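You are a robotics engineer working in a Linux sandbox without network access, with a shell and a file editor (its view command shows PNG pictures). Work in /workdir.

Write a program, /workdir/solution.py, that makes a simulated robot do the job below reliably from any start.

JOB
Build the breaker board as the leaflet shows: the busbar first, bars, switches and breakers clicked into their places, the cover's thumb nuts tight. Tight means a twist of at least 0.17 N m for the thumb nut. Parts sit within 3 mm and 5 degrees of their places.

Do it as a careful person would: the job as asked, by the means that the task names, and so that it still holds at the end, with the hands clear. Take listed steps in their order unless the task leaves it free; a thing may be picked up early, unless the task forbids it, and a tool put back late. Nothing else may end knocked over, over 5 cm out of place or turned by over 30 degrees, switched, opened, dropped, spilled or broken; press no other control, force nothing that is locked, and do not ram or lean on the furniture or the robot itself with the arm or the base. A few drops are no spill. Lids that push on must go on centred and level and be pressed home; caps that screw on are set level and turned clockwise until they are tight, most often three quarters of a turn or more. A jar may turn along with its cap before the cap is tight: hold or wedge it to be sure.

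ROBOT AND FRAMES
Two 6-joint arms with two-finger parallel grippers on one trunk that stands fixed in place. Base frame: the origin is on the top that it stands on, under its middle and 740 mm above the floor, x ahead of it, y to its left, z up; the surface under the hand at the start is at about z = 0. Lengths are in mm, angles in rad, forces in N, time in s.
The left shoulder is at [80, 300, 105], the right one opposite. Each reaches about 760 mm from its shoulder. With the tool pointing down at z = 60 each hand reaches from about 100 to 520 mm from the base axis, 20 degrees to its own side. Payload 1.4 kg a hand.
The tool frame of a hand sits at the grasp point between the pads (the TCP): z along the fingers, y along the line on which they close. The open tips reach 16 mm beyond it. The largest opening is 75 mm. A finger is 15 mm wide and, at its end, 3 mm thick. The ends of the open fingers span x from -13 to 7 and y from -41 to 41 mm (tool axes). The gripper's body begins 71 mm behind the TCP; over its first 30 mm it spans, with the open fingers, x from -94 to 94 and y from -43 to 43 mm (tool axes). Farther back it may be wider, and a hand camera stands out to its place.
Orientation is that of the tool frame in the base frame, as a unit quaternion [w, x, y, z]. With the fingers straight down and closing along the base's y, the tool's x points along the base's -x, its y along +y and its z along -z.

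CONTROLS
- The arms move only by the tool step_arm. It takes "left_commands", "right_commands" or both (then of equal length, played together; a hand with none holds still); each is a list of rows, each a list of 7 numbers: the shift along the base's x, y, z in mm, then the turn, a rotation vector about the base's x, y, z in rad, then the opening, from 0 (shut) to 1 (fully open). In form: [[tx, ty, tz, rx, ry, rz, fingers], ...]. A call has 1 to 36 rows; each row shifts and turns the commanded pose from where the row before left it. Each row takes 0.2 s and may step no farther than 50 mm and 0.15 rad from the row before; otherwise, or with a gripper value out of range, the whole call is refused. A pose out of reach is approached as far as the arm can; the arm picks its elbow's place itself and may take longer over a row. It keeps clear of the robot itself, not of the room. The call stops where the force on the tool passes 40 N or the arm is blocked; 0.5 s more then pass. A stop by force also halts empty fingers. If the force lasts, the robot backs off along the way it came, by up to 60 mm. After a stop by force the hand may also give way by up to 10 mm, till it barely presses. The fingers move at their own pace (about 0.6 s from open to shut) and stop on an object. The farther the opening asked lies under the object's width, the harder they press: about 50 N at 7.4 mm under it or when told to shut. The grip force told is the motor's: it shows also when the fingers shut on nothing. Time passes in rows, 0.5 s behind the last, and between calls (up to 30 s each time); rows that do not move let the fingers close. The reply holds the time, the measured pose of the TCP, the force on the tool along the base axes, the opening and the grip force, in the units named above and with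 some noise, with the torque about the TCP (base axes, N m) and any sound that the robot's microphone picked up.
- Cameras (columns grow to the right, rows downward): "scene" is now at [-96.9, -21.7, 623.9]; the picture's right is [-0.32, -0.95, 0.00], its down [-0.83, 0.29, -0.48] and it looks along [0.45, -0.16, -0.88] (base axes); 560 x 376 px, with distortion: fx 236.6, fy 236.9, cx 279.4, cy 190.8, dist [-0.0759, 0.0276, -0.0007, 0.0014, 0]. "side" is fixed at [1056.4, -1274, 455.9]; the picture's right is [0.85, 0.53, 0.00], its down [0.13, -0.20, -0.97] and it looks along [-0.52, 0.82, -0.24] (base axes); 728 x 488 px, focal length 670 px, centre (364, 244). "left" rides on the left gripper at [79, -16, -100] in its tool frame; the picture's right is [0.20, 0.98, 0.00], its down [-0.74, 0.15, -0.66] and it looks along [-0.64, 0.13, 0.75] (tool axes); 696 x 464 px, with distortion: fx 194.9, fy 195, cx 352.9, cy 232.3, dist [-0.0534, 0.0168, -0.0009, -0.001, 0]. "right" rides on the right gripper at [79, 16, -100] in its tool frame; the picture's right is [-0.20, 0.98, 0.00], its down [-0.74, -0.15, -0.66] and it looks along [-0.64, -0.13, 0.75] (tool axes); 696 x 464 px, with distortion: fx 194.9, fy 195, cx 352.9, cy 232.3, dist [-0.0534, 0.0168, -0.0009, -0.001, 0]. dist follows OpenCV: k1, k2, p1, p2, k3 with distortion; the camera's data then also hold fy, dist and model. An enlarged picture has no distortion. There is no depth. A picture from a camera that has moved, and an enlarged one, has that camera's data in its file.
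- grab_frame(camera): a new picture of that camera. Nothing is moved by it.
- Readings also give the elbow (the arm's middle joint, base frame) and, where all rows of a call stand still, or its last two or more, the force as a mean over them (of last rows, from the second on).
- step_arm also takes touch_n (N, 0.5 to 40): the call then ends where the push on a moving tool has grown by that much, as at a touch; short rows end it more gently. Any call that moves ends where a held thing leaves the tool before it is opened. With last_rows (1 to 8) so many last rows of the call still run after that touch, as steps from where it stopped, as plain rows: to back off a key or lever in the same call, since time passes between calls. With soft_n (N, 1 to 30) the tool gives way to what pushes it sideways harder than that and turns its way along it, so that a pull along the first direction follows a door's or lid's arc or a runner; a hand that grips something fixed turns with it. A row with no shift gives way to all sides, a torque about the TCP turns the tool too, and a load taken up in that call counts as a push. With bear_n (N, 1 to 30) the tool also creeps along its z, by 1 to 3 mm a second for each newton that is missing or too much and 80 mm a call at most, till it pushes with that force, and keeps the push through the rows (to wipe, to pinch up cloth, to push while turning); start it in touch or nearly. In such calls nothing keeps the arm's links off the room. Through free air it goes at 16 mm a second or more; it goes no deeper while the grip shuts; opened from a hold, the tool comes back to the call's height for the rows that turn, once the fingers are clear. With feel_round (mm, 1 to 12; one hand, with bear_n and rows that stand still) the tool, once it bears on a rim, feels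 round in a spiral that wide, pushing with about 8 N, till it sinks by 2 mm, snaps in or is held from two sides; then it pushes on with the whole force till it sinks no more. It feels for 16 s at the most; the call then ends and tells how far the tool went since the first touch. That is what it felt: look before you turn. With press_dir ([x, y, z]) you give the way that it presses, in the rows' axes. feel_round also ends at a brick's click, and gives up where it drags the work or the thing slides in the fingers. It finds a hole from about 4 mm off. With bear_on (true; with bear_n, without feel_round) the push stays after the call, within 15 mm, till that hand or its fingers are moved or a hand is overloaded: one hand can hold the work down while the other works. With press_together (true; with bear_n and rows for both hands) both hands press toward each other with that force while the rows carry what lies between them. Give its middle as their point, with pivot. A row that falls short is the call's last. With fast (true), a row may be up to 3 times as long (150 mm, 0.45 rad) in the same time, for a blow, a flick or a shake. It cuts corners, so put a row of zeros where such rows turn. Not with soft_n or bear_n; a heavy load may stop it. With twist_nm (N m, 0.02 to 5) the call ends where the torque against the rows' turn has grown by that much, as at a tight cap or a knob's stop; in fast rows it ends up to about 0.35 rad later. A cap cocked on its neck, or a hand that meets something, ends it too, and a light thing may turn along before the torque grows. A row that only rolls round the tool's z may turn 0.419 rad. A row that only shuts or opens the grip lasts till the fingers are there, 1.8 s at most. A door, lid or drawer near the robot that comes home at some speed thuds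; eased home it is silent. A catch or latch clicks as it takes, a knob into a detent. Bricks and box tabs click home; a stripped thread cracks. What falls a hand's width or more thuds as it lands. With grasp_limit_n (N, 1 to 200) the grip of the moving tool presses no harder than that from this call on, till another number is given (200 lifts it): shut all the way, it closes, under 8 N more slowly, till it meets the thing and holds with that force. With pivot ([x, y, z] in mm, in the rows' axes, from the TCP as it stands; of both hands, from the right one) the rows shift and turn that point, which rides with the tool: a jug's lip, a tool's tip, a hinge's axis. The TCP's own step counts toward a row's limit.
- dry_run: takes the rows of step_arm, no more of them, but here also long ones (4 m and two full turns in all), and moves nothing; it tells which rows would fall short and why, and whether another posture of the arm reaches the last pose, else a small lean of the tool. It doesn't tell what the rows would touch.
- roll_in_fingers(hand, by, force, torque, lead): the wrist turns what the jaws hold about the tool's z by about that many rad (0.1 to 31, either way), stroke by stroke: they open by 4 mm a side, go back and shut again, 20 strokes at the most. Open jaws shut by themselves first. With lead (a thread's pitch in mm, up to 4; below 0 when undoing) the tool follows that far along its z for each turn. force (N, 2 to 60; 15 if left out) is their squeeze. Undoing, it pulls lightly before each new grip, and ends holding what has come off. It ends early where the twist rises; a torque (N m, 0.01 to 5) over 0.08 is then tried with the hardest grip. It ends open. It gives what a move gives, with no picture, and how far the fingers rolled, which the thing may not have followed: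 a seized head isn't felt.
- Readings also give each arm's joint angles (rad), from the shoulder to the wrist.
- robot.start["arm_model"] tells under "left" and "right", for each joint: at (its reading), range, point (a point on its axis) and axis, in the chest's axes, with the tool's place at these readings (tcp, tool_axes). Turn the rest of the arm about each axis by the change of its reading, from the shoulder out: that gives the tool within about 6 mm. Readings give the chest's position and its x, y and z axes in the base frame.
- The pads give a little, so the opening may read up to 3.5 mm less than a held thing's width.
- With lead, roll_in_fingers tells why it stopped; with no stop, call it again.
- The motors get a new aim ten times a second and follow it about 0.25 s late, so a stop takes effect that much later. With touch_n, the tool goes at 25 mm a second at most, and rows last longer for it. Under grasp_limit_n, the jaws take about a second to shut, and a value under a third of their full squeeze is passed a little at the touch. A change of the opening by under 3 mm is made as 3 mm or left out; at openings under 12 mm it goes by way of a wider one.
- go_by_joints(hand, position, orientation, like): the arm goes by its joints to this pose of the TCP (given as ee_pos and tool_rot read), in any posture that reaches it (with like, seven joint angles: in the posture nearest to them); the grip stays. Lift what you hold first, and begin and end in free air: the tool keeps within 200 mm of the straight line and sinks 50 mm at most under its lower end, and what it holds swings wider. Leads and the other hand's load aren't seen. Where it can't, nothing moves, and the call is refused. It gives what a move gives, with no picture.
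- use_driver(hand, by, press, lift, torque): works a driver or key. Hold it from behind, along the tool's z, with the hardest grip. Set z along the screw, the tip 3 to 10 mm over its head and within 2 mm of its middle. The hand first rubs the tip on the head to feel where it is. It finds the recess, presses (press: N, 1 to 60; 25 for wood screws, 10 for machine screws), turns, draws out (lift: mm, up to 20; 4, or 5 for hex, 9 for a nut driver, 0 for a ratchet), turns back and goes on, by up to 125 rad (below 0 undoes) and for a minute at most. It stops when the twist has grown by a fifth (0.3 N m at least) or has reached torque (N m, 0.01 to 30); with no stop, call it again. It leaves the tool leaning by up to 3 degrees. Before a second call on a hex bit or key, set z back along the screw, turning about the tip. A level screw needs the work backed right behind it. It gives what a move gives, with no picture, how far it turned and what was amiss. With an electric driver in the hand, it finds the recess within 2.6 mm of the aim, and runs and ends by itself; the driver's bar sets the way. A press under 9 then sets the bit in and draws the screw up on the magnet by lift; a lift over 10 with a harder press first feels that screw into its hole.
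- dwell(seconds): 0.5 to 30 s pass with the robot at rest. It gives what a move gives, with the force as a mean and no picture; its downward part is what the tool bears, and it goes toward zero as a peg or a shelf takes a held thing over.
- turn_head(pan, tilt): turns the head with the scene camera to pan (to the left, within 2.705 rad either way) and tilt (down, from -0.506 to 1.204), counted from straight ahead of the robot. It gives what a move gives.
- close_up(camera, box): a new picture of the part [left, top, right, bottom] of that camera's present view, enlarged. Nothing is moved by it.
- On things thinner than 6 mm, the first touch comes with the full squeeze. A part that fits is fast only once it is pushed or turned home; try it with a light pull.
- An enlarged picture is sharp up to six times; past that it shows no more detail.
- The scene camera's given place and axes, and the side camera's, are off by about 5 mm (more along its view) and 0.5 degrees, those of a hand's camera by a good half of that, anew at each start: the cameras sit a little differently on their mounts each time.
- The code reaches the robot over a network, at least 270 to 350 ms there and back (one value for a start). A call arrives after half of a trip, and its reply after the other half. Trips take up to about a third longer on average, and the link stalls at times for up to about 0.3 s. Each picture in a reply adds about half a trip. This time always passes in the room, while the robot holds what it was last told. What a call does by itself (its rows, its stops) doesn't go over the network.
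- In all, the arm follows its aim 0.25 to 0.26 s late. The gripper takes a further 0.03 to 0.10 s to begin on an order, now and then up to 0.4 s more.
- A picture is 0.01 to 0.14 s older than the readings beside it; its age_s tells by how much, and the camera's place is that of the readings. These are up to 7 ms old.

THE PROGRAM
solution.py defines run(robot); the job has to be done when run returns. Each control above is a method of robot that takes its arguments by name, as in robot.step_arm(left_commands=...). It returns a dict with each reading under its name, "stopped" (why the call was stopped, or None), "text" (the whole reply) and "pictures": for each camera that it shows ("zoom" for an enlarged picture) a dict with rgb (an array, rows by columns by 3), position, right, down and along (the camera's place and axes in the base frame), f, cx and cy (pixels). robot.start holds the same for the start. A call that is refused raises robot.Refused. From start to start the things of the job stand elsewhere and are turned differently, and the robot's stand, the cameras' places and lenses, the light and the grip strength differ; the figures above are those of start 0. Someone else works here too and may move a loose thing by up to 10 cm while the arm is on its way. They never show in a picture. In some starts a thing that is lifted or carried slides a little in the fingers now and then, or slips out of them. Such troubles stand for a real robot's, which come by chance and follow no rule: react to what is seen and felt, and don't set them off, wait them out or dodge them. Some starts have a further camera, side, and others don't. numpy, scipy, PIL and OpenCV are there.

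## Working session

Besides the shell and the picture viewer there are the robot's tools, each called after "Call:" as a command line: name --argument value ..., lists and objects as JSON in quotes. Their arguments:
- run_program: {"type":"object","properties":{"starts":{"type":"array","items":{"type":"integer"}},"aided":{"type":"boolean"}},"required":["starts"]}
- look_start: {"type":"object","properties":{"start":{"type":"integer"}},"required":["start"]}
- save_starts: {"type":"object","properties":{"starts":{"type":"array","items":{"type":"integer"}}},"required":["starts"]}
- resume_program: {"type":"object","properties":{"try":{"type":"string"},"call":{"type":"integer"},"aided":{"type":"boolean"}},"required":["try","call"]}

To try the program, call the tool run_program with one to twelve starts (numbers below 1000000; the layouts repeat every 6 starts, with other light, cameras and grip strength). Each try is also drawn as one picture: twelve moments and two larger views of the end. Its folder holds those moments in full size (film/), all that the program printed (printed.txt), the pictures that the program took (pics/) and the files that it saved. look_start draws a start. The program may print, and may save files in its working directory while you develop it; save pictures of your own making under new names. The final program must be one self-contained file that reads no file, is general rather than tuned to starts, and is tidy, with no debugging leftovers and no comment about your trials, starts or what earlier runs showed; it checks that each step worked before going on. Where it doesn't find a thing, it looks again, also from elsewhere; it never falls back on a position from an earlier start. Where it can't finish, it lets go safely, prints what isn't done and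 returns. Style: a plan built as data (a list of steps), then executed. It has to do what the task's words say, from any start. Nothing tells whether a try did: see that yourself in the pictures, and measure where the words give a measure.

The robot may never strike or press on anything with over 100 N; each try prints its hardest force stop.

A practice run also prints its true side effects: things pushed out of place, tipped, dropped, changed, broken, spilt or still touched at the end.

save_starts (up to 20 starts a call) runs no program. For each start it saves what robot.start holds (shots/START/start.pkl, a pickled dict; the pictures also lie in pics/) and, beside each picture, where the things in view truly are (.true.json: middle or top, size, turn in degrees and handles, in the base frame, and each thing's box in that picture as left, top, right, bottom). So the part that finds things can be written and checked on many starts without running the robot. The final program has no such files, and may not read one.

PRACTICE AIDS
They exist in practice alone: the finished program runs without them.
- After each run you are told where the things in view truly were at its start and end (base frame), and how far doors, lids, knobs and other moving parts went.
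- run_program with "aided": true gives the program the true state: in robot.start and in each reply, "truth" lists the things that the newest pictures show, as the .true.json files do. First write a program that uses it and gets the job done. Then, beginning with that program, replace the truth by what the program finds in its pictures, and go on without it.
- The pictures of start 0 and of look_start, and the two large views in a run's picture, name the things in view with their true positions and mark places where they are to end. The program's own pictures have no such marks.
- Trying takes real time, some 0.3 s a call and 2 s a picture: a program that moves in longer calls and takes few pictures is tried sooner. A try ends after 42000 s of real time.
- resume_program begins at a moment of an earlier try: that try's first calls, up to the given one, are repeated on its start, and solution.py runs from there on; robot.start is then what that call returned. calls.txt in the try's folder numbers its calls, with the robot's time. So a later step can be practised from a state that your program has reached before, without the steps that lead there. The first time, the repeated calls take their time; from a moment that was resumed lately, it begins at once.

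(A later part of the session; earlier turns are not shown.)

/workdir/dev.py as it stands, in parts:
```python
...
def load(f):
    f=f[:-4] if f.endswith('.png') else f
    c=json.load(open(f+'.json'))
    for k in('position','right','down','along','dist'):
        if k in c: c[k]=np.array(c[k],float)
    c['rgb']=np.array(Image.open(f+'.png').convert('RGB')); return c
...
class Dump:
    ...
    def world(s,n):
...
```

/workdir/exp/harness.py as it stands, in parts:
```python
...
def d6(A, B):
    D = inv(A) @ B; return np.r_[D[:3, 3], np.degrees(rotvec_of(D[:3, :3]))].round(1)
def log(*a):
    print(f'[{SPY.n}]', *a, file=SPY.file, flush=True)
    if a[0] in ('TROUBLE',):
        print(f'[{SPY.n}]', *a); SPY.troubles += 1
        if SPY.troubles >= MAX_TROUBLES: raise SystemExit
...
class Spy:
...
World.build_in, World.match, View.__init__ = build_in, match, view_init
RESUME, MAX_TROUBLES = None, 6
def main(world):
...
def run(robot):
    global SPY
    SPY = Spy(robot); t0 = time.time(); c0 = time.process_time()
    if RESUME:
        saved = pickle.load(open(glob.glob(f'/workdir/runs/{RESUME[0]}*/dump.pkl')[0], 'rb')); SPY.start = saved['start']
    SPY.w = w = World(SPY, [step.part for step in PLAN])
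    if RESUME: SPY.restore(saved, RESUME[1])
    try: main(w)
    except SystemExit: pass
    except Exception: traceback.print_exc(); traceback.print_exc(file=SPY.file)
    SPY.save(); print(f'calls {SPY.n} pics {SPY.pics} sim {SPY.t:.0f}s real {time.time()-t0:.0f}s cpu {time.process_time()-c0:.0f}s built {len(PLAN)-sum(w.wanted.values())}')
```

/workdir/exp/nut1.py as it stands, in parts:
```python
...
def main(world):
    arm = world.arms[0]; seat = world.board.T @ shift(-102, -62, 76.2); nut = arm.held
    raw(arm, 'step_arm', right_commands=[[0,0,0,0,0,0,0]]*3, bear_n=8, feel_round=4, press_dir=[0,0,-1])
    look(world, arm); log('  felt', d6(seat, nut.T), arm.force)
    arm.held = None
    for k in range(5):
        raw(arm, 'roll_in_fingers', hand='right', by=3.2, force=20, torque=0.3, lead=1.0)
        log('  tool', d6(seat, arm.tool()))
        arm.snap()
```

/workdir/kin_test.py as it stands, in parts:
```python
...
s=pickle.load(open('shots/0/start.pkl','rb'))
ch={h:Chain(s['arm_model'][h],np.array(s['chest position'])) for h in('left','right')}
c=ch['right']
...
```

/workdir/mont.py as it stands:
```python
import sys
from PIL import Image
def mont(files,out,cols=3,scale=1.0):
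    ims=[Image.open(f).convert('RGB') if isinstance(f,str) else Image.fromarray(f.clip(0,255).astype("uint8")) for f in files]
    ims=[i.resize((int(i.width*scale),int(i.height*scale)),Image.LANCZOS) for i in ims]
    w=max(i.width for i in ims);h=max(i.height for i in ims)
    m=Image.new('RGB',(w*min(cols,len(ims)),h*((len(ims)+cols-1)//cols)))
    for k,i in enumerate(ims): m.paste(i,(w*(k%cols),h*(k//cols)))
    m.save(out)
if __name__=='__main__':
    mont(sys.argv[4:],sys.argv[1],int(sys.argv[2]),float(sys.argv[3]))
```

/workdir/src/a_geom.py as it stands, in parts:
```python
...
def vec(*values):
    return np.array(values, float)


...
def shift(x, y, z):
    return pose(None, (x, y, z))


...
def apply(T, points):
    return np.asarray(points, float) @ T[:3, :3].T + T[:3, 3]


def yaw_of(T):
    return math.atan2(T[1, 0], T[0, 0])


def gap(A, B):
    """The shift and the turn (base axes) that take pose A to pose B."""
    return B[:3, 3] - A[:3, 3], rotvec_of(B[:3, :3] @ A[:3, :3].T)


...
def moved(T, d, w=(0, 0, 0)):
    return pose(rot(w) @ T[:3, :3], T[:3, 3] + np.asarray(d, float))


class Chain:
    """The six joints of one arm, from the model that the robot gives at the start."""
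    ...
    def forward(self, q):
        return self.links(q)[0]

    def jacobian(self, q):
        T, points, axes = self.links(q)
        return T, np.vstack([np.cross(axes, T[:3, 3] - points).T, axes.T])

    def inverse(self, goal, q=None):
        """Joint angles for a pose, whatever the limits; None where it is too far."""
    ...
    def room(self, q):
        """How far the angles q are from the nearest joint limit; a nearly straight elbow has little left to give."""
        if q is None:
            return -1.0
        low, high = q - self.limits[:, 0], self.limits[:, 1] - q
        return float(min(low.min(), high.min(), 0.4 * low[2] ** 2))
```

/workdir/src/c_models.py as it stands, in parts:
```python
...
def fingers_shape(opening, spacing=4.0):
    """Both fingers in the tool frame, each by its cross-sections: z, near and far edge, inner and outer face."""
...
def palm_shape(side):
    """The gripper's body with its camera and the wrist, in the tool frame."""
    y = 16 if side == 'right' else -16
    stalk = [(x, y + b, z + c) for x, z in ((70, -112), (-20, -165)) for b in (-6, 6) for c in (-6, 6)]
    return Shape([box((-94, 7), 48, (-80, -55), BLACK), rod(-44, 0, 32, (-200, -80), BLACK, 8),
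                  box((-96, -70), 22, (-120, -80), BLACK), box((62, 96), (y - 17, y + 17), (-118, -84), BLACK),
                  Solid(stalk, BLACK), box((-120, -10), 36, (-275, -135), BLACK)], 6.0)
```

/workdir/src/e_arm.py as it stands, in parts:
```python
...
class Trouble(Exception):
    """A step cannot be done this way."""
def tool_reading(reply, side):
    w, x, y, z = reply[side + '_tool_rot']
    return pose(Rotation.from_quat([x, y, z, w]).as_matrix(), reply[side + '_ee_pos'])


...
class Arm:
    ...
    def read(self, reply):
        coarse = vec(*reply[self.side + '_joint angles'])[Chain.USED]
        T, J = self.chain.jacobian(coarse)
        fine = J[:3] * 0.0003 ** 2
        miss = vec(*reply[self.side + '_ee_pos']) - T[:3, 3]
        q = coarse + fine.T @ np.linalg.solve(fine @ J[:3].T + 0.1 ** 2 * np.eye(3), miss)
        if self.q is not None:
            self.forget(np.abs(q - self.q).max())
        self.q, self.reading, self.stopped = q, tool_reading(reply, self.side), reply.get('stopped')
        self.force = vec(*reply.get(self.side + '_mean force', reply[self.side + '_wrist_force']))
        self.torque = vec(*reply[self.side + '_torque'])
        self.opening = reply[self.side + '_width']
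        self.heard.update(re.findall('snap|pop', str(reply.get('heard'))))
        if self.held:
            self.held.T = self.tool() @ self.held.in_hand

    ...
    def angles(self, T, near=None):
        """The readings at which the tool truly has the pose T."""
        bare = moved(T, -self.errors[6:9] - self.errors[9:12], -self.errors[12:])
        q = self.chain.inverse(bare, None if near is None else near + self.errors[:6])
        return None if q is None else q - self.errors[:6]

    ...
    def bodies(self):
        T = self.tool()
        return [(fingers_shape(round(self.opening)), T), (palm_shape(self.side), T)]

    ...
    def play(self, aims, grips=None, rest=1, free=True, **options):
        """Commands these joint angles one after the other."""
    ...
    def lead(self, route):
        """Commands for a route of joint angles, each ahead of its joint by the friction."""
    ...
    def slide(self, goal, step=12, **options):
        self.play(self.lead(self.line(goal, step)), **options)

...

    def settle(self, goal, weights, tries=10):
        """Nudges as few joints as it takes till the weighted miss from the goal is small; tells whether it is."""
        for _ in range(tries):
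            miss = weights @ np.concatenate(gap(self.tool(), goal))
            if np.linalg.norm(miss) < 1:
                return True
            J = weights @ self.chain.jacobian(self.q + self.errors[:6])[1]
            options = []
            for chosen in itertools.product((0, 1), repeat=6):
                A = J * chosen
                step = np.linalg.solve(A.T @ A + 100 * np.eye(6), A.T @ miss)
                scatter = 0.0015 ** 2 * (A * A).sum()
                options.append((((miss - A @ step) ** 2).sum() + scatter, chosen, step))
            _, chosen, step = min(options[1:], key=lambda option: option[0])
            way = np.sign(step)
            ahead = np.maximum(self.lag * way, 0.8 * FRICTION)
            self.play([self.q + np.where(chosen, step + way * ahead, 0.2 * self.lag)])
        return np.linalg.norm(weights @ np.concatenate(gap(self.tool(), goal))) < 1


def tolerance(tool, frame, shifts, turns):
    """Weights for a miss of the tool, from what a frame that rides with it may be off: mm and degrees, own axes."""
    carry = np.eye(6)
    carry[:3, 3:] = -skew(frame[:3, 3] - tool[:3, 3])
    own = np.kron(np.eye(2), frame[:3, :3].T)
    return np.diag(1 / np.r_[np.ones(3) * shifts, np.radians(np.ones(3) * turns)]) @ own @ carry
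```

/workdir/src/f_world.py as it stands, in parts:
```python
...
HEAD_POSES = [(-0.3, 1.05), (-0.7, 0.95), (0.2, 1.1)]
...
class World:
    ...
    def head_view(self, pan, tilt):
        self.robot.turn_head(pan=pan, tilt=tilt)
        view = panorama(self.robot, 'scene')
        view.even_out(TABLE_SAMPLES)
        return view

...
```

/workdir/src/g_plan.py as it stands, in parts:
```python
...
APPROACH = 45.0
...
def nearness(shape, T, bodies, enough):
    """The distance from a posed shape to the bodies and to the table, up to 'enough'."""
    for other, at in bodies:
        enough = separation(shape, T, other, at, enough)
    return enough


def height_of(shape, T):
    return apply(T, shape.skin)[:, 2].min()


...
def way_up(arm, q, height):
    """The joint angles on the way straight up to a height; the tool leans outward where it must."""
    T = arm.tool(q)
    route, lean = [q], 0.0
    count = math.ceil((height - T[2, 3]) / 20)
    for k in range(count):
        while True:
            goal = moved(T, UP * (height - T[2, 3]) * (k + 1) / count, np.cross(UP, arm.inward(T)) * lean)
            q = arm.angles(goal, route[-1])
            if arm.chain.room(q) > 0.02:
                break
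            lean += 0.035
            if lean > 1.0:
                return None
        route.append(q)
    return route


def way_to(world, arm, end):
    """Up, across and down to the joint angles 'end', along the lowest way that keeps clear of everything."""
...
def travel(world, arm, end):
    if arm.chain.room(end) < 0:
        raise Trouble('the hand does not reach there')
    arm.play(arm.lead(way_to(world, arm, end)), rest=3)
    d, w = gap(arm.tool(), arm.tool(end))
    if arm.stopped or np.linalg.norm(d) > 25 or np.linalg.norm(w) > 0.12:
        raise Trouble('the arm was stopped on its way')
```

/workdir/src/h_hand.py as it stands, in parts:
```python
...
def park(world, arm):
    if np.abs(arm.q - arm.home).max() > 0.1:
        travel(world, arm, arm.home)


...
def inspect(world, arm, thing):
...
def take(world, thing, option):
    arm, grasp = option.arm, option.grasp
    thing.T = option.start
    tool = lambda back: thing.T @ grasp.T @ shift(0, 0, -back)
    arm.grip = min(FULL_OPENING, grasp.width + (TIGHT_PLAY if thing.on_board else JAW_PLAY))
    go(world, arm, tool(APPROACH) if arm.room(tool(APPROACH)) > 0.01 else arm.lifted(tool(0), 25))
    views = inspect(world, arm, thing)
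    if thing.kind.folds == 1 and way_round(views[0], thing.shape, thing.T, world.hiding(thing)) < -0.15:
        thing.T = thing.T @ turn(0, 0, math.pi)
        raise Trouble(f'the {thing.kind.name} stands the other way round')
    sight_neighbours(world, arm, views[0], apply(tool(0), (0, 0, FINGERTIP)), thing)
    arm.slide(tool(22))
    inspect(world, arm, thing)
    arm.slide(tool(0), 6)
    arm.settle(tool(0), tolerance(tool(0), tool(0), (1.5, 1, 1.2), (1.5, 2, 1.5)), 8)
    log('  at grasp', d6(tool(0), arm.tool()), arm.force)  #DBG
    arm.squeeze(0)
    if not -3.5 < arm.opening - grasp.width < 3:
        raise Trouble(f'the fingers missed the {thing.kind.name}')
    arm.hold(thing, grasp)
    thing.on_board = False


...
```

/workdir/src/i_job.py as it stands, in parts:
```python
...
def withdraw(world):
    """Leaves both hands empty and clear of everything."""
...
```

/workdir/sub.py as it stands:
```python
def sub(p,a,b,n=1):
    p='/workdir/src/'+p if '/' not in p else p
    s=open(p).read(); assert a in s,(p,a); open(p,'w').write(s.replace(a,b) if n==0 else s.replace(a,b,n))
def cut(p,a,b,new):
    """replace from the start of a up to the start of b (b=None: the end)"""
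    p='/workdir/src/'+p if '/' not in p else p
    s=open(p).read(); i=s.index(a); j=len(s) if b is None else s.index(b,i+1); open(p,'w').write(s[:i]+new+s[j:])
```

```bash
cd /workdir && cat > /tmp/a1.py <<'EOF'
exec(open('/workdir/dev.py').read())
for run,n,name in (('030_start50',812,'cover'),('030_start53',104,'blue neutral bar')):
    D=Dump(run); w=D.world(n); t=[t for t in w.loose if t.kind.name==name][0]; a=w.arms[0]
    print(run,t.T[:3,3],np.degrees(yaw_of(t.T)),'err',a.errors[:9].round(3).tolist())
    rows=[]
    for g in t.kind.moving:
        for tw in t.kind.twins:
            tool=t.T@tw@g.T; q=a.angles(tool); r=a.chain.room(q)
            if r>0:
                back=tool@shift(0,0,-APPROACH); oth=w.bodies(t)
                rows.append((r,a.room(back,q),nearness(fingers_shape(round(g.width+16)),tool,oth,30),nearness(palm_shape('right'),tool,oth+[(t.shape,t.T)],min(30,height_of(palm_shape('right'),tool))),*apply(g.T,(0,0,16)),np.degrees(np.arccos(-g.T[2,2])),np.degrees(g.lean),*q))
    print(np.array(sorted(rows,reverse=True)[:7]))
print(a.chain.limits.T, a.chain.points, a.chain.at)
EOF
python3 /tmp/a1.py; ./lg 030 51 965 1000 'find|truth' | tail -22;  ./lg 030 50 110 133 'find' | tail -12
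```

```text
[966] match cover [(0.68, 526)] [-3.2 1.4 0. -0. -0.3 0.5] 
[970] put down [2.4 -0.8 -1.9 0.1 -0.2 0.1] [-2.5 0.9 2.9] 
[978] match cover [(0.63, 1490)] [-2.1 -1.5 -0.4 0.1 0.4 0. ] 
[978] MOVE cover [522.4 -411.8] right cost 5.2 tip [-3. -48. 68.] tilt 30 lean 0 w 14 direct 
[978] travel right [503. -466. 120.] height 145 spare 1.0 margins [13. 18.] 
[982] match cover [(0.78, 1263)] [0.2 1.9 -1.2 0.2 -0. 0.3] 
[986] match cover [(0.73, 1429)] [-0.5 0.3 -0.6 0.2 0.2 -0.2] 
[988] at grasp [-0.1 -0.7 -0.7 -0.1 -0.3 -0.1] [1.2 0.1 2.1] 
[993] match cover [(0.68, 1363)] [-2.3 -0.2 -19.1 0.1 -0.3 0.7] 
[993] in hand [-3.1 0.5 -20. -0. 0.2 0.6] 15.7 
[993] TROUBLE the hand does not reach there 
[994] ! step_arm stopped in row 1 (right hand): the held thing left the tool; the commanded pose is now the measured one ['stopped in row 1 (right hand): the held thing l
[994] TROUBLE a part has slipped out of the fingers 
[996] travel right [209. -610. 123.] height 0 spare 0.2 margins [22 22] 
[113] match board [(0.56, 1037)] [-1.3 0.2 2.2 0.1 0.1 -0. ] 
[113] match blue neutral bar [(0.26, 846)] [0.2 -0.6 0.9 -0.5 -0.3 -0.1] 
[113] seated blue neutral bar [0.2 -0.6 0.9 -0.4 -0.3 -0.1] 
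[113] STEP 2 green earth bar t=177 
[113] MOVE green earth bar [539.8 -443.7] right cost 0.0 tip [-3. 0. 5.] tilt 12 lean 0 w 12 direct 
[113] travel right [530. -431. 65.] height 145 spare 1.0 margins [9. 22.] 
[116] match green earth bar [(0.36, 848)] [7. 1.6 2.7 0.1 -0.1 0.1] 
[121] match green earth bar [(0.33, 964)] [1.5 -1. -0.2 0.1 -0.2 -0.2] 
[130] at grasp [-4.7 2. -7.6 -0.5 -1.4 0.1] [-5.3 1.3 -0.7] 
[131] truth green earth bar [558.0, -446.0, 10.0] -52.0 {'tilt': 2, 'foot_top_z': [0.0, 20.0]} 
[131] TROUBLE the fingers missed the green earth bar 
[133] travel right [213. -593. 121.] height 0 spare 0.0 margins [7. 22.] Traceback (most recent call last):
  File "/tmp/a1.py", line 3, in <module>
    D=Dump(run); w=D.world(n); t=[t for t in w.loose if t.kind.name==name][0]; a=w.arms[0]
                                 ~~~~~~~~~~~~~~~~~~~~~~~~~~~~~~~~~~~~~~~~~^^^
IndexError: list index out of range
```

```bash
cd /workdir && ./lg 030 52 555 565 'find|match' | tail -8; echo; ./lg 030 59 215 232 'find|match' | tail -8;  ./lg 030 59 322 343 'find' | tail -12; grep -h "  ! " runs/030_start59/log.txt | grep -v "snap\|left the" | cut -c1-200
```

```text
[557] truth yellow breaker [123.0, 46.0, 60.0] 135.0 {'tilt': 1, 'foot_top_z': [22.0, 97.0]} 
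[560] in hand [1. 0. 1.6 -0.2 -0.5 0.2] 44.4 
[560] travel right [442. -188. 122.] height 200 spare 1 margins [22. 13.] 
[561] truth yellow breaker [444.0, -178.0, 166.0] -45.0 {'tilt': 8, 'foot_top_z': [123.0, 208.0]} 
[562] TROUBLE the arm was stopped on its way 
[563] truth yellow breaker [444.0, -179.0, 181.0] -45.0 {'tilt': 11, 'foot_top_z': [137.0, 226.0]} 
[563] travel right [460. -350. 86.] height 0 spare 0.0 margins [22 22] 
[564] truth yellow breaker [455.0, -342.0, 61.0] -64.0 {'tilt': 1, 'foot_top_z': [23.0, 99.0]} 

[226] truth black main switch [387.0, 103.0, 59.0] -14.0 {'tilt': 0, 'foot_top_z': [22.0, 96.0]} 
[228] in hand [0.5 0.3 -1.2 0.4 -0. -0.1] 44.6 
[228] travel left [127. -110. 89.] height 170 spare 1.0 margins [22. 22.] 
[229] truth black main switch [153.0, -110.0, 132.0] 8.0 {'tilt': 5, 'foot_top_z': [91.0, 174.0]} 
[229] TROUBLE the arm was stopped on its way 
[230] truth black main switch [153.0, -112.0, 145.0] 9.0 {'tilt': 8, 'foot_top_z': [102.0, 188.0]} 
[230] travel left [159. -107. 89.] height 0 spare 0.0 margins [22. 22.] 
[231] truth black main switch [158.0, -118.0, 53.0] -78.0 {'tilt': 2, 'foot_top_z': [14.0, 91.0]} 
[330] match orange safety switch [(0.71, 715)] [0.2 -0.1 0.4 -0.3 -0.3 -0.2] 
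[332] truth orange safety switch [194.0, -219.0, 38.0] -75.0 {'tilt': 2, 'foot_top_z': [0.0, 77.0]} 
[333] ! step_arm stopped in row 2 (right hand): the force on the tool passed its limit at 48 N (the readings are from after the stop); the commanded pose is now the measu
[334] truth orange safety switch [194.0, -218.0, 38.0] -75.0 {'tilt': 2, 'foot_top_z': [0.0, 75.0]} 
[335] truth orange safety switch [194.0, -218.0, 38.0] -76.0 {'tilt': 2, 'foot_top_z': [0.0, 76.0]} 
[336] ! step_arm stopped in row 2 (right hand): the force on the tool passed its limit at 45 N (the readings are from after the stop); the commanded pose is now the measu
[339] ! step_arm stopped in row 2 (right hand): the force on the tool passed its limit at 47 N (the readings are from after the stop); the commanded pose is now the measu
[339] at grasp [4.5 -6.8 -17.3 0.4 1.9 -0.6] [-0.3 -1.5 6.3] 
[340] truth orange safety switch [195.0, -218.0, 37.0] -75.0 {'tilt': 0, 'foot_top_z': [0.0, 75.0]} 
[340] TROUBLE the fingers missed the orange safety switch 
[342] travel right [223. -603. 123.] height 0 spare 0.0 margins [15. 22.] 
[333]    ! step_arm stopped in row 2 (right hand): the force on the tool passed its limit at 48 N (the readings are from after the stop); the commanded pose is now the measured one ['stops so far: 1, 
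[336]    ! step_arm stopped in row 2 (right hand): the force on the tool passed its limit at 45 N (the readings are from after the stop); the commanded pose is now the measured one ['stops so far: 2, 
[339]    ! step_arm stopped in row 2 (right hand): the force on the tool passed its limit at 47 N (the readings are from after the stop); the commanded pose is now the measured one ['stops so far: 3, 
```

```bash
cd /workdir && sed -i "s/'030_start50',812/'030_start50',798/; s/'030_start53',104/'030_start53',104/" /tmp/a1.py && python3 - <<'EOF'
exec(open('/workdir/dev.py').read())
for run,a,b,side in (('030_start59',322,340,'right'),('030_start50',113,131,'right'),('030_start52',560,562,'right'),('030_start59',228,229,'left')):
    D=Dump(run); print(run)
    for n,name,k,r in D.calls:
        if a<=n<=b and name=='step_arm':
            rows=np.array(k[side+'_commands']); st=D.states[n-1]['arms'][side=='left']
            print(n,len(rows),rows[:,:3].sum(0).round(0),'t',round(r['t'],1),np.array(r[side+'_ee_pos']).round(0),np.array(r[side+'_joint angles'])[[0,1,3,4,5,6]],np.array(r[side+'_wrist_force']).round(0),r[side+'_width'],'lag',(1000*st['lag']).round())
EOF
./lg 030 59 310 331 find
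```

```text
030_start59
322 4 [ -7.  -2. -32.] t 516.7 [ 183. -221.   84.] [ 0.33 -0.4   2.3   1.36  1.63  1.61] [-0.  1.  4.] 61.0 lag [  1. -20.  15.  -7.  14.  10.]
324 3 [0. 0. 0.] t 518.6 [ 183. -221.   84.] [ 0.33 -0.4   2.3   1.36  1.62  1.61] [-0.  0.  6.] 61.0 lag [ -6.  16.  16. -19. -12. -14.]
326 3 [0. 0. 0.] t 520.5 [ 183. -221.   84.] [ 0.33 -0.4   2.3   1.36  1.62  1.61] [-1. -0.  6.] 61.0 lag [ -6.  16.  16. -19. -11. -13.]
328 3 [0. 0. 0.] t 522.5 [ 183. -221.   84.] [ 0.33 -0.4   2.3   1.36  1.62  1.61] [-1. -0.  7.] 61.0 lag [ -6.  15.  16. -18.  -9. -11.]
331 5 [ 10.  -4. -16.] t 525.6 [ 183. -222.   80.] [ 0.32 -0.46  2.35  1.31  1.62  1.61] [-5. -2. 17.] 60.5 lag [ -4.  15.  16. -18.  -8. -11.]
332 2 [  6.  -0. -18.] t 526.9 [ 184. -219.   79.] [ 0.33 -0.44  2.35  1.31  1.61  1.61] [-10.  -5.  34.] 60.2 lag [ -6.  -8.  22. -20.  18.  17.]
333 2 [  6.  -3. -14.] t 528.1 [ 183. -219.   82.] [ 0.32 -0.45  2.34  1.31  1.6   1.6 ] [-1. -2.  5.] 61.0 lag [ -2.  27.  26. -21.  22.  19.]
334 2 [  7.  -6. -23.] t 529.3 [ 184. -218.   80.] [ 0.32 -0.44  2.34  1.31  1.61  1.61] [-7. -6. 25.] 60.2 lag [0. 0. 0. 0. 0. 0.]
335 2 [  6.  -4. -15.] t 530.6 [ 184. -218.   79.] [ 0.33 -0.43  2.34  1.31  1.61  1.61] [-9. -7. 37.] 60.2 lag [ -1.  27.  26. -21.  22.  17.]
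336 2 [  6.  -5. -14.] t 531.8 [ 183. -218.   82.] [ 0.32 -0.45  2.34  1.32  1.6   1.61] [-0. -2.  6.] 61.0 lag [ -1.  32.  26. -21.  22.  19.]
337 2 [  7.  -6. -23.] t 533.0 [ 185. -218.   81.] [ 0.32 -0.43  2.33  1.31  1.61  1.61] [-5. -2. 21.] 60.5 lag [0. 0. 0. 0. 0. 0.]
338 2 [  6.  -4. -16.] t 534.3 [ 184. -218.   79.] [ 0.32 -0.43  2.34  1.31  1.61  1.61] [-8. -6. 34.] 60.2 lag [  1.  27.  26. -21.  22.  17.]
339 2 [  6.  -4. -14.] t 535.5 [ 184. -218.   82.] [ 0.32 -0.44  2.33  1.32  1.6   1.61] [-0. -2.  6.] 61.0 lag [ -1.  31.  26. -21.  22.  18.]
340 3 [0. 0. 0.] t 537.3 [ 185. -217.   82.] [ 0.32 -0.44  2.33  1.31  1.59  1.61] [-1. -1.  3.] 6.5 lag [0. 0. 0. 0. 0. 0.]
030_start50
114 30 [ 127. -374.  -16.] t 185.5 [ 543. -433.   66.] [-0.28  1.02  0.51  1.41  1.71  0.63] [-3.  1. -1.] 27.7 lag [  6. -24. -16.  13.  -0.  15.]
117 3 [ 13. -16. -20.] t 189.1 [ 554. -439.   52.] [-0.28  1.06  0.51  1.35  1.71  0.61] [-2. -0. -0.] 27.7 lag [ -4.  22. -16.  13. -12. -14.]
119 3 [0. 0. 0.] t 191.2 [ 556. -440.   53.] [-0.28  1.06  0.51  1.34  1.72  0.61] [0. 2. 1.] 27.7 lag [ -6.  27. -18. -12.  13. -14.]
122 6 [ -5.  -1. -35.] t 194.9 [ 549. -442.   19.] [-0.29  1.07  0.61  1.28  1.7   0.61] [ 2. -0.  4.] 27.7 lag [ -7.  26. -17.  -5.  11. -14.]
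123 2 [13. -8. 20.] t 196.2 [ 562. -450.   37.] [-0.29  1.06  0.57  1.26  1.72  0.61] [-4.  2. -0.] 27.7 lag [ -5.  18.  16. -16.  -9. -13.]
124 2 [-10.   8. -15.] t 197.6 [ 556. -448.   20.] [-0.29  1.06  0.64  1.23  1.72  0.61] [-3.  1.  2.] 27.7 lag [-1. 10. -9. -9. 12. 13.]
125 2 [ 0. -2. 11.] t 198.8 [ 557. -448.   34.] [-0.29  1.05  0.6   1.26  1.72  0.61] [-4.  1. -2.] 27.7 lag [ -0.   3.  10.   1. -12.   3.]
126 2 [ -2.   1. -13.] t 200.1 [ 551. -447.   19.] [-0.29  1.05  0.65  1.24  1.72  0.61] [-1.  1.  6.] 27.7 lag [-0.  5. -7.  9. -3.  1.]
127 2 [ 3.  1. 10.] t 201.4 [ 551. -446.   20.] [-0.29  1.05  0.65  1.24  1.72  0.61] [0. 0. 1.] 27.7 lag [  0.  -2.  14. -14.  -1.  14.]
128 2 [ 5. -3.  4.] t 202.7 [ 557. -448.   28.] [-0.29  1.04  0.63  1.24  1.72  0.61] [-4.  1. -0.] 27.7 lag [  0.   0. -21.  13. -12.   4.]
129 2 [ -7.   2. -11.] t 203.9 [ 553. -448.   21.] [-0.29  1.05  0.64  1.24  1.72  0.61] [ 2. -1.  0.] 27.7 lag [ -0.   3. -16.   5.  -4.  -0.]
130 2 [4. 1. 9.] t 205.2 [ 558. -448.   32.] [-0.29  1.04  0.61  1.25  1.72  0.61] [-5.  1. -1.] 27.7 lag [ 0. -3. 17. -1. -1. 15.]
131 3 [0. 0. 0.] t 206.8 [ 557. -448.   33.] [-0.29  1.04  0.61  1.25  1.72  0.61] [-4.  1. -0.] 6.8 lag [  0.   4. -10.  12. -13.   3.]
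030_start52
561 36 [ 313. -237.   27.] t 845.4 [ 442. -183.  191.] [0.27 0.47 0.95 1.52 1.73 1.  ] [-1. -0. -1.] 44.4 lag [  3. -22. -13.  11. -13.   7.]
562 1 [0. 0. 0.] t 846.4 [ 442. -183.  191.] [0.27 0.47 0.95 1.52 1.73 1.  ] [-1. -0. -2.] 44.4 lag [  3. -22. -13.  11. -13.   7.]
030_start59
229 30 [-263. -219.   -7.] t 357.2 [ 147. -110.  174.] [1.28 0.52 0.97 1.52 1.63 1.49] [-1.  2. -3.] 44.6 lag [  1. -23. -16.  13. -12. -11.]
[311] match board [(0.58, 924)] [0.3 -1.6 1.9 -0.2 -0.2 -0. ] 
[311] match black main switch [(0.65, 662)] [0.6 0.1 -0.2 0.1 -0. 0.2] 
[311] seated black main switch [0.6 0.1 -0.2 0.1 -0. 0.2] 
[311] STEP 4 orange safety switch t=492 
[311] MOVE orange safety switch [199.7 -214.6] right cost 1.4 tip [-2. 0. 50.] tilt 4 lean 0 w 45 direct 
[311] travel left [398. 301. 113.] height 145 spare 1.0 margins [4. 22.] 
[312] travel right [198. -209. 111.] height 0 spare 0.0 margins [22. 20.] 
[321] match orange safety switch [(0.72, 745)] [1.2 -2.2 -0.2 -0.5 0.1 -0.1] 
[330] match orange safety switch [(0.71, 715)] [0.2 -0.1 0.4 -0.3 -0.3 -0.2] 
```

```bash
cd /workdir && cat > /tmp/a2.py <<'EOF'
exec(open('/workdir/dev.py').read())
np.set_printoptions(precision=0)
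for run,n in (('030_start52',561),('030_start59',229)):
    D=Dump(run); print([c[3]['text'][:420] for c in D.calls if c[0]==n][0].replace('\n','|')[:330])
out={}
for run in sorted(glob.glob('/workdir/runs/029*')+glob.glob('/workdir/runs/030*')):
    D=Dump(run.split('/')[-1]); ch=Chain(D.start['arm_model']['right'],vec(*D.start['chest position'])); rec=[]; last=np.zeros(6)
    for n,name,k,r in D.calls:
        if name=='step_arm' and 'right_commands' in k and n in D.states:
            a,b=D.states[n-1]['arms'][0],D.states[n]['arms'][0]; rows=np.array(k['right_commands']); dq=b['q']-a['q']
            J=ch.jacobian(a['q']+a['lag'])[1]; dc=np.linalg.solve(J,rows[:,:6].sum(0))
            if len(rows)==2 and abs(b['force'][2])<4 and abs(a['force'][2])<4: rec.append((dc,dq,last.copy(),a['q']))
            last=np.where(np.abs(dq)>0.002,np.sign(dq),last)
    dc,dq,la,q=map(np.array,zip(*rec)); out[run]=(dc,dq,la,q); s=''
    for j in range(6):
        m=(np.abs(dq[:,j])>0.002)&(np.sign(dq[:,j])==-la[:,j]); d=(dc[m,j]-dq[m,j])*np.sign(dq[m,j])*1000
        s+=f' | {m.sum():2d} '+(' '.join(f'{x:3.0f}' for x in np.percentile(d,[20,50,80])) if m.any() else '')
    print(run[-2:],len(rec),s)
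pickle.dump(out,open('/tmp/fr.pkl','wb'))
EOF
python3 /tmp/a2.py; python3 /tmp/a1.py
```

```text
t: 845.4|left_ee_pos: [395.7, 293.9, 106.6]|left_tool_rot: [-0.014, -0.001, 1.0, -0.01]|left_wrist_force: [0.3, -0.3, 0.3]|left_torque: [0.02, 0.04, 0.0]|left_width: 60.3|left_finger_force: 0.1|left_joint angles: [0.007, 0.447, 0.0, 1.353, 1.368, 1.552, 0.009]|left_elbow: [193.9, 299.0, 343.0]|right_ee_pos: [441.5, -182.9, 190.8
t: 357.2|left_ee_pos: [147.0, -109.7, 174.5]|left_tool_rot: [0.043, -0.107, 0.992, -0.058]|left_wrist_force: [-1.1, 2.3, -3.0]|left_torque: [-0.03, 0.03, 0.0]|left_width: 44.6|left_finger_force: 54.8|left_joint angles: [1.281, 0.517, 0.0, 0.969, 1.525, 1.632, 1.492]|left_elbow: [102.9, 155.9, 335.0]|left hand out of reach, appro
42 224  | 11  -3  -0   4 | 36  17  26  39 | 22  -1  20  30 | 21 -14   9  25 | 41  -0  10  23 | 36   3  24  28
43 255  | 24  -3  -2   1 | 56  19  26  32 | 33  -4  -0  23 | 17  -4   1  22 | 74   8  22  24 | 101   9  20  24
44 253  | 13  -4  -3  -0 | 27  -0  21  42 | 23  -1   4  22 | 23  -2   5  11 | 47   7  12  23 | 62   8  21  25
45 189  |  6  -3  -0   1 | 32  -3  24  38 | 25   6  21  27 | 23  -1   7  21 | 35  -0  11  24 | 43   9  24  27
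46 241  | 15  -3  -2  -1 | 56  19  24  35 | 29  -1  15  27 | 19  -0   6   9 | 61   9  19  23 | 91   9  16  22
47 235  |  5  -3  -3  10 | 44  10  18  38 | 43  -1  11  25 | 35  -5  -1   8 | 76   9  20  23 | 65  -1  13  24
48 282  | 13  -2  -2   1 | 52   1  27  37 | 45  -2  11  22 | 23  -4   3  14 | 50   2  21  25 | 68   3  21  27
49 119  |  6  -2  -2   1 | 13  20  23  41 | 12  -3  13  27 |  7  -1  13  26 | 32  19  22  24 | 56  12  21  25
50 145  |  8  -2   2   7 | 19  -8  16  24 | 27  -6  -1  22 | 10  -7  -3   1 | 40   8  21  24 | 30   8  18  25
51 205  |  4  -3   1   5 | 35  13  31  39 | 40   6  21  27 | 13  -3  -1   8 | 38   6  21  24 | 51   8  23  28
52 177  |  2  -0   1   2 | 47  16  24  38 | 25  -2  18  28 | 14  -2  11  18 | 50   8  20  23 | 81  13  21  25
53 24  |  2  -1   2   5 |  0  |  1  28  28  28 |  1  -2  -2  -2 | 12  19  21  22 |  5  -3  24  26
54 206  | 11  -3  -1   6 | 35  18  25  36 | 10   1  23  28 | 12  -2   5   9 | 30   6  23  24 | 61   9  25  28
55 249  | 17  -3   0   3 | 55  17  26  38 | 29  -6   9  25 | 24  -4  -2   9 | 56   7  21  24 | 105  11  21  23
56 194  |  5  -2  -1   2 | 35  -4  22  39 | 20  -8  -2  24 | 12  -2   2  20 | 40   7  21  25 | 50   8  22  26
57 44  |  1  -0  -0  -0 |  4  -3   7  27 | 10   5  19  26 |  0  |  7   5  22  25 |  7  14  24  25
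58 90  |  4  -3  -2  -1 | 15  12  17  24 | 18   0  20  24 |  9  -2   4   9 | 32   9  19  21 | 46  14  20  22
59 119  |  6  -2   3   5 | 18  15  28  38 | 15  -3   6  11 | 11  -3  -1   8 | 40  10  21  23 | 35  10  23  27
030_start50 [744.95 222.86   0.  ] 27.536645302057707 err [0.001, -0.007, 0.011, 0.035, -0.017, -0.004, -6.153, -3.639, -2.266]
[]Traceback (most recent call last):
  File "/tmp/a1.py", line 3, in <module>
    D=Dump(run); w=D.world(n); t=[t for t in w.loose if t.kind.name==name][0]; a=w.arms[0]
                                 ~~~~~~~~~~~~~~~~~~~~~~~~~~~~~~~~~~~~~~~~~^^^
IndexError: list index out of range
```

```bash
cd /workdir && python3 - <<'EOF'
exec(open('/workdir/dev.py').read())
for run,n in (('030_start52',561),('030_start59',229)):
    D=Dump(run); c=[c for c in D.calls if c[0]==n][0]; print([l for l in c[3]['text'].split('\n') if 'reach' in l], [k for k in c[3] if not k.startswith(('left_','right_'))])
    side='right' if 'right_commands' in c[2] else 'left'; w=D.world(n-1); a=w.arms[side=='left']; q=a.q+a.lag; T=a.chain.forward(q)
    for i,r in enumerate(c[2][side+'_commands']):
        T=moved(T,r[:3],r[3:6]); q=a.chain.inverse(T,q)
        if i%3==2: print(i,T[:3,3].round(),q)
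print(a.chain.limits.T)
import collections
C=collections.Counter()
for run in sorted(glob.glob('/workdir/runs/029*')+glob.glob('/workdir/runs/030*')):
    for n,name,k,r in Dump(run.split('/')[-1]).calls:
        if name=='step_arm' and 'out of reach' in r['text']: C[len(k.get('right_commands') or k.get('left_commands'))>8]+=1
print(C)
EOF
grep "find cover" runs/030_start50/log.txt | cut -c1-150 | head -4;  grep -h "find cover" runs/0{29,30}*/log.txt | grep -o "cover \[([0-9.]*" | sort | uniq -c | tr '\n' ' '
```

```text
['right hand out of reach, approached as far as the arm can: row 31 (row 31: joint 4 at its end (1 is at the shoulder); short by 8.0 mm and 0.052 rad)'] ['stopped', 'text', 't', 'right hand out of reach, approached as far as the arm can', "right joints allow a turn about the tool's z of", 'chest position', 'chest axes', 'head pan, tilt', 'truth']
2 [125.  48. 141.] [ 1.41  0.37  1.3   1.42  1.41 -0.98]
5 [130.  43. 212.] [ 1.41  0.28  1.15  1.52  1.44 -0.98]
8 [165.  36. 197.] [ 1.31  0.33  1.13  1.52  1.46 -0.8 ]
11 [213.  21. 197.] [ 1.16  0.35  1.11  1.49  1.5  -0.54]
14 [256.  -2. 197.] [ 1.01  0.36  1.09  1.49  1.54 -0.28]
17 [297. -29. 196.] [ 0.86  0.38  1.07  1.49  1.58 -0.02]
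20 [336. -59. 196.] [0.71 0.39 1.05 1.48 1.61 0.24]
23 [375. -94. 195.] [0.56 0.41 1.03 1.48 1.65 0.5 ]
26 [ 412. -136.  195.] [0.41 0.43 1.01 1.48 1.69 0.75]
29 [ 446. -186.  196.] [0.26 0.44 0.98 1.48 1.72 1.01]
32 [ 439. -188.  137.] [0.26 0.57 1.02 1.51 1.73 1.01]
35 [ 438. -189.  126.] [0.26 0.51 1.16 1.4  1.73 1.01]
['left hand out of reach, approached as far as the arm can: row 21 (row 21: joint 4 at its end (1 is at the shoulder); short by 10.0 mm and 0.017 rad)'] ['stopped', 'text', 't', 'left hand out of reach, approached as far as the arm can', "left joints allow a turn about the tool's z of", 'chest position', 'chest axes', 'head pan, tilt', 'truth']
2 [382.  99. 136.] [0.51 0.55 1.07 1.46 1.55 0.32]
5 [370.  84. 184.] [0.57 0.46 1.   1.5  1.58 0.42]
8 [337.  30. 168.] [0.71 0.51 0.99 1.51 1.59 0.64]
11 [294. -17. 168.] [0.86 0.51 0.99 1.51 1.6  0.87]
14 [246. -57. 168.] [1.01 0.52 0.99 1.51 1.61 1.1 ]
17 [194. -90. 168.] [1.15 0.52 0.98 1.52 1.62 1.32]
20 [ 138. -115.  168.] [1.3  0.53 0.98 1.52 1.63 1.55]
23 [ 120. -121.  128.] [1.35 0.57 1.06 1.46 1.63 1.62]
26 [ 119. -121.   97.] [1.35 0.55 1.23 1.32 1.64 1.63]
29 [ 119. -121.   97.] [1.35 0.55 1.23 1.32 1.64 1.63]
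[[-2.58 -1.54  0.03 -1.54  0.03 -2.06]
 [ 3.02  2.06  3.05  1.54  3.11  2.06]]
Counter({True: 2})
[16] find cover [(0.42, [744.0, 223.0], 28), (0.4, [766.0, -20.0], 96), (0.34, [499.0, 86.0], -46)]
[145] find cover [(0.42, [745.0, 223.0], 28), (0.4, [766.0, -20.0], 96), (0.34, [499.0, 86.0], -46)]
[812] find cover [(0.42, [744.0, 223.0], 28), (0.39, [766.0, -20.0], 96), (0.35, [499.0, 86.0], -46)]
[823] find cover [(0.42, [744.0, 223.0], 28), (0.4, [766.0, -20.0], 96), (0.35, [499.0, 86.0], -46)]
      6 cover [(0.42       1 cover [(0.63       1 cover [(0.68       1 cover [(0.72       3 cover [(0.73      10 cover [(0.74       2 cover [(0.75       3 cover [(0.76       5 cover [(0.77      15 cover [(0.78       4 cover [(0.79       2 cover [(0.8 
```

```bash
cd /workdir && cat > /tmp/e3.py <<'EOF'
from sub import *
f='exp/harness.py'
sub(f,"""    global SPY
    SPY = Spy(robot); t0 = time.time(); c0 = time.process_time()
    if RESUME:
        saved = pickle.load(open(glob.glob(f'/workdir/runs/{RESUME[0]}*/dump.pkl')[0], 'rb')); SPY.start = saved['start']
""","""    global SPY, RESUME
    SPY = Spy(robot); t0 = time.time(); c0 = time.process_time()
    for run_, n_ in RESUMES if robot.start['t'] > 0 else ():
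        saved = pickle.load(open(glob.glob(f'/workdir/runs/{run_}*/dump.pkl')[0], 'rb'))
        if any(c[0] == n_ and abs(c[3].get('t', -9) - robot.start['t']) < 0.6 for c in saved['calls']): RESUME = (run_, n_); SPY.start = saved['start']; break
""")
sub(f,"RESUME, MAX_TROUBLES = None, 6","RESUME, RESUMES, MAX_TROUBLES = None, [], 6")
f='src/e_arm.py'
sub(f,"""        self.q, self.reading, self.stopped = q, tool_reading(reply, self.side), reply.get('stopped')
""","""        self.q, self.reading = q, tool_reading(reply, self.side)
        self.stopped = bool(reply.get('stopped')) or 'hand out of reach' in reply.get('text', '')
""")
sub(f,"""    def settle(self, goal, weights, tries=10):
        \"\"\"Nudges as few joints as it takes till the weighted miss from the goal is small; tells whether it is.\"\"\"
        for _ in range(tries):
            miss = weights @ np.concatenate(gap(self.tool(), goal))
            if np.linalg.norm(miss) < 1:
                return True
""","""    def settle(self, goal, weights, tries=16):
        \"\"\"Nudges as few joints as it takes till the weighted miss from the goal is small; tells whether it is.\"\"\"
        for k in range(tries + 1):
            miss = weights @ np.concatenate(gap(self.tool(), goal))
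            if np.linalg.norm(miss) < max(1, 0.25 * (k - 2)):
                return True
            if k == tries or self.stopped or np.linalg.norm(self.force) > 16:
                return False
""")
sub(f,"""        return np.linalg.norm(weights @ np.concatenate(gap(self.tool(), goal))) < 1

""","""
""")
f='src/g_plan.py'
sub(f,"            if arm.chain.room(q) > 0.02:\n","            if arm.chain.room(q) > min(0.06, arm.chain.room(route[0])):\n")
cut(f,"    arm.play(arm.lead(way_to(world, arm, end)), rest=3)",None,"""    for _ in range(2):
        arm.play(arm.lead(way_to(world, arm, end)), rest=3)
        d, w = gap(arm.tool(), arm.tool(end))
        if np.linalg.norm(d) < 25 and np.linalg.norm(w) < 0.12:
            return
    raise Trouble('the arm was stopped on its way')
""")
f='src/h_hand.py'
sub(f,"""    arm.slide(tool(22))
    inspect(world, arm, thing)
    arm.slide(tool(0), 6)
    arm.settle(tool(0), tolerance(tool(0), tool(0), (1.5, 1, 1.2), (1.5, 2, 1.5)), 8)
    log('  at grasp', d6(tool(0), arm.tool()), arm.force)  #DBG
""","""    arm.slide(tool(28))
    arm.settle(tool(28), tolerance(tool(28), tool(28), (5, 2.5, 6), 3), 4)
    inspect(world, arm, thing)
    arm.slide(tool(0), 6)
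    there = arm.settle(tool(0), tolerance(tool(0), tool(0), (1.5, 1, 1.2), (1.5, 2, 1.5)))
    log('  at grasp', d6(tool(0), arm.tool()), arm.force)  #DBG
    if not there:
        raise Trouble(f'the fingers do not get round the {thing.kind.name}')
""")
EOF
python3 /tmp/e3.py; cat > exp/pano.py <<'EOF'
RESUMES=[('030_start49',658),('030_start57',193),('030_start58',329),('030_start59',900)]
def main(world):
    if RESUME: withdraw(world)
    else:
        for arm in world.arms: park(world, arm)
    world.head_view(*HEAD_POSES[0])
EOF
./mk exp/pano.py; head -3 runs/030_start57/calls.txt | cut -c1-200; sed -n '193,196p' runs/030_start57/calls.txt | cut -c1-100
```

```text
1 0.2 s grab_frame
2 0.7 s close_up
3 7.4 s step_arm
193 296.1 s step_arm
194 297.8 s step_arm
195 299.6 s step_arm
196 304.3 s step_arm
```

Call:
resume_program --try "030_start57" --call 193 --aided true

```text
start 57: the program ran to its end; ended at 311 s after 14 calls; force stops 0; side effects: none; picture: runs/031_start57/film.png
truly, at the start (base frame, mm): comb busbar middle [418.0, -408.0, 10.0], turned -59.0 degrees; breaker board cover middle [700.0, -302.0, 41.0], turned -52.0 degrees; blue neutral bar middle [506.0, -327.0, 10.0], turned -72.0 degrees; green earth bar middle [575.0, -491.0, 10.0], turned -14.0 degrees; black main switch middle [353.0, 155.0, 37.0], turned -73.0 degrees; orange safety switch middle [176.0, -94.0, 37.0], turned -67.0 degrees; red breaker middle [133.0, 23.0, 37.0], turned -64.0 degrees; yellow breaker middle [402.0, 74.0, 37.0], turned -40.0 degrees; yellow breaker middle [84.0, -78.0, 37.0], turned -41.0 degrees; blue breaker middle [240.0, 24.0, 37.0], turned -28.0 degrees; blue breaker middle [120.0, 130.0, 37.0], turned -67.0 degrees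; green breaker middle [202.0, 101.0, 37.0], turned -59.0 degrees; thumb nut middle [259.0, -195.0, 9.0], turned -23.0 degrees; thumb nut middle [280.0, -247.0, 9.0], turned -27.0 degrees; torch middle [297.0, 410.0, 22.0], turned -25.0 degrees; leaflet middle [656.0, 61.0, 133.0], turned -46.0 degrees
truly, at the end (base frame, mm): comb busbar middle [385.0, -182.0, 14.0], turned -45.0 degrees; breaker board cover middle [700.0, -302.0, 41.0], turned -52.0 degrees; blue neutral bar middle [421.0, -76.0, 28.0], turned -45.0 degrees; green earth bar middle [489.0, -144.0, 28.0], turned -45.0 degrees; black main switch middle [340.0, 197.0, 18.0], turned 95.0 degrees; orange safety switch middle [176.0, -94.0, 37.0], turned -67.0 degrees; red breaker middle [133.0, 23.0, 37.0], turned -64.0 degrees; yellow breaker middle [402.0, 74.0, 37.0], turned -40.0 degrees; yellow breaker middle [84.0, -78.0, 37.0], turned -41.0 degrees; blue breaker middle [240.0, 24.0, 37.0], turned -28.0 degrees; blue breaker middle [120.0, 130.0, 37.0], turned -67.0 degrees; green breaker middle [202.0, 101.0, 37.0], turned -59.0 degrees; thumb nut middle [259.0, -195.0, 9.0], turned -23.0 degrees; thumb nut middle [280.0, -247.0, 9.0], turned -27.0 degrees; torch middle [297.0, 410.0, 22.0], turned -25.0 degrees; leaflet middle [656.0, 61.0, 133.0], turned -46.0 degrees
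calls 207 pics 10 sim 306s real 13s cpu 1s built 3
```

Call:
run_program --starts '[50]'

```text
start 50: the program ran to its end; ended at 13 s after 12 calls; force stops 0; side effects: none; picture: runs/032_start50/film.png
truly, at the start (base frame, mm): comb busbar middle [376.0, -443.0, 10.0], turned -40.0 degrees; breaker board cover middle [665.0, -325.0, 41.0], turned -51.0 degrees; blue neutral bar middle [430.0, -337.0, 10.0], turned -37.0 degrees; green earth bar middle [556.0, -447.0, 10.0], turned -52.0 degrees; black main switch middle [261.0, 43.0, 37.0], turned -41.0 degrees; orange safety switch middle [213.0, -216.0, 37.0], turned -62.0 degrees; red breaker middle [110.0, 21.0, 37.0], turned -65.0 degrees; yellow breaker middle [375.0, 37.0, 37.0], turned -46.0 degrees; yellow breaker middle [58.0, 90.0, 37.0], turned -66.0 degrees; blue breaker middle [153.0, -20.0, 37.0], turned -31.0 degrees; blue breaker middle [278.0, 195.0, 37.0], turned -63.0 degrees; green breaker middle [354.0, 105.0, 37.0], turned -45.0 degrees; thumb nut middle [288.0, -248.0, 9.0], turned -64.0 degrees; thumb nut middle [353.0, -311.0, 9.0], turned -60.0 degrees; torch middle [297.0, 410.0, 22.0], turned -25.0 degrees; leaflet middle [638.0, 48.0, 133.0], turned -46.0 degrees
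truly, at the end (base frame, mm): comb busbar middle [376.0, -443.0, 10.0], turned -40.0 degrees; breaker board cover middle [665.0, -325.0, 41.0], turned -51.0 degrees; blue neutral bar middle [430.0, -337.0, 10.0], turned -37.0 degrees; green earth bar middle [556.0, -447.0, 10.0], turned -52.0 degrees; black main switch middle [261.0, 43.0, 37.0], turned -41.0 degrees; orange safety switch middle [213.0, -216.0, 37.0], turned -62.0 degrees; red breaker middle [110.0, 21.0, 37.0], turned -65.0 degrees; yellow breaker middle [375.0, 37.0, 37.0], turned -46.0 degrees; yellow breaker middle [58.0, 90.0, 37.0], turned -66.0 degrees; blue breaker middle [153.0, -20.0, 37.0], turned -31.0 degrees; blue breaker middle [278.0, 195.0, 37.0], turned -63.0 degrees; green breaker middle [354.0, 105.0, 37.0], turned -45.0 degrees; thumb nut middle [288.0, -248.0, 9.0], turned -64.0 degrees; thumb nut middle [353.0, -311.0, 9.0], turned -60.0 degrees; torch middle [297.0, 410.0, 22.0], turned -25.0 degrees; leaflet middle [638.0, 48.0, 133.0], turned -46.0 degrees
calls 12 pics 10 sim 8s real 11s cpu 1s built 0
```

Call:
resume_program --try "030_start58" --call 329

```text
start 58: the program ran to its end; ended at 527 s after 15 calls; force stops 0; side effects: none; picture: runs/033_start58/film.png
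truly, at the start (base frame, mm): comb busbar middle [410.0, -455.0, 10.0], turned -76.0 degrees; breaker board cover middle [675.0, -326.0, 41.0], turned -45.0 degrees; blue neutral bar middle [496.0, -322.0, 10.0], turned -52.0 degrees; green earth bar middle [567.0, -396.0, 10.0], turned -73.0 degrees; black main switch middle [302.0, 95.0, 37.0], turned -63.0 degrees; orange safety switch middle [176.0, -131.0, 37.0], turned -34.0 degrees; red breaker middle [117.0, 18.0, 37.0], turned -65.0 degrees; yellow breaker middle [347.0, 23.0, 37.0], turned -73.0 degrees; yellow breaker middle [67.0, 110.0, 37.0], turned -11.0 degrees; blue breaker middle [97.0, -111.0, 37.0], turned -46.0 degrees; blue breaker middle [166.0, -4.0, 37.0], turned -43.0 degrees; green breaker middle [213.0, 140.0, 37.0], turned -41.0 degrees; thumb nut middle [275.0, -78.0, 9.0], turned -57.0 degrees; thumb nut middle [297.0, -233.0, 9.0], turned -47.0 degrees; torch middle [297.0, 410.0, 22.0], turned -25.0 degrees; leaflet middle [700.0, -44.0, 133.0], turned -47.0 degrees
truly, at the end (base frame, mm): comb busbar middle [384.0, -182.0, 14.0], turned -45.0 degrees; breaker board cover middle [675.0, -326.0, 41.0], turned -45.0 degrees; blue neutral bar middle [421.0, -76.0, 28.0], turned -45.0 degrees; green earth bar middle [489.0, -144.0, 28.0], turned -45.0 degrees; black main switch middle [359.0, -105.0, 62.0], turned -45.0 degrees; orange safety switch middle [204.0, -138.0, 18.0], turned 103.0 degrees; red breaker middle [117.0, 18.0, 37.0], turned -65.0 degrees; yellow breaker middle [347.0, 23.0, 37.0], turned -73.0 degrees; yellow breaker middle [67.0, 110.0, 37.0], turned -11.0 degrees; blue breaker middle [97.0, -111.0, 37.0], turned -46.0 degrees; blue breaker middle [166.0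, -4.0, 37.0], turned -43.0 degrees; green breaker middle [213.0, 140.0, 37.0], turned -41.0 degrees; thumb nut middle [275.0, -78.0, 9.0], turned -57.0 degrees; thumb nut middle [297.0, -233.0, 9.0], turned -47.0 degrees; torch middle [297.0, 410.0, 22.0], turned -25.0 degrees
calls 344 pics 10 sim 522s real 22s cpu 2s built 4
```

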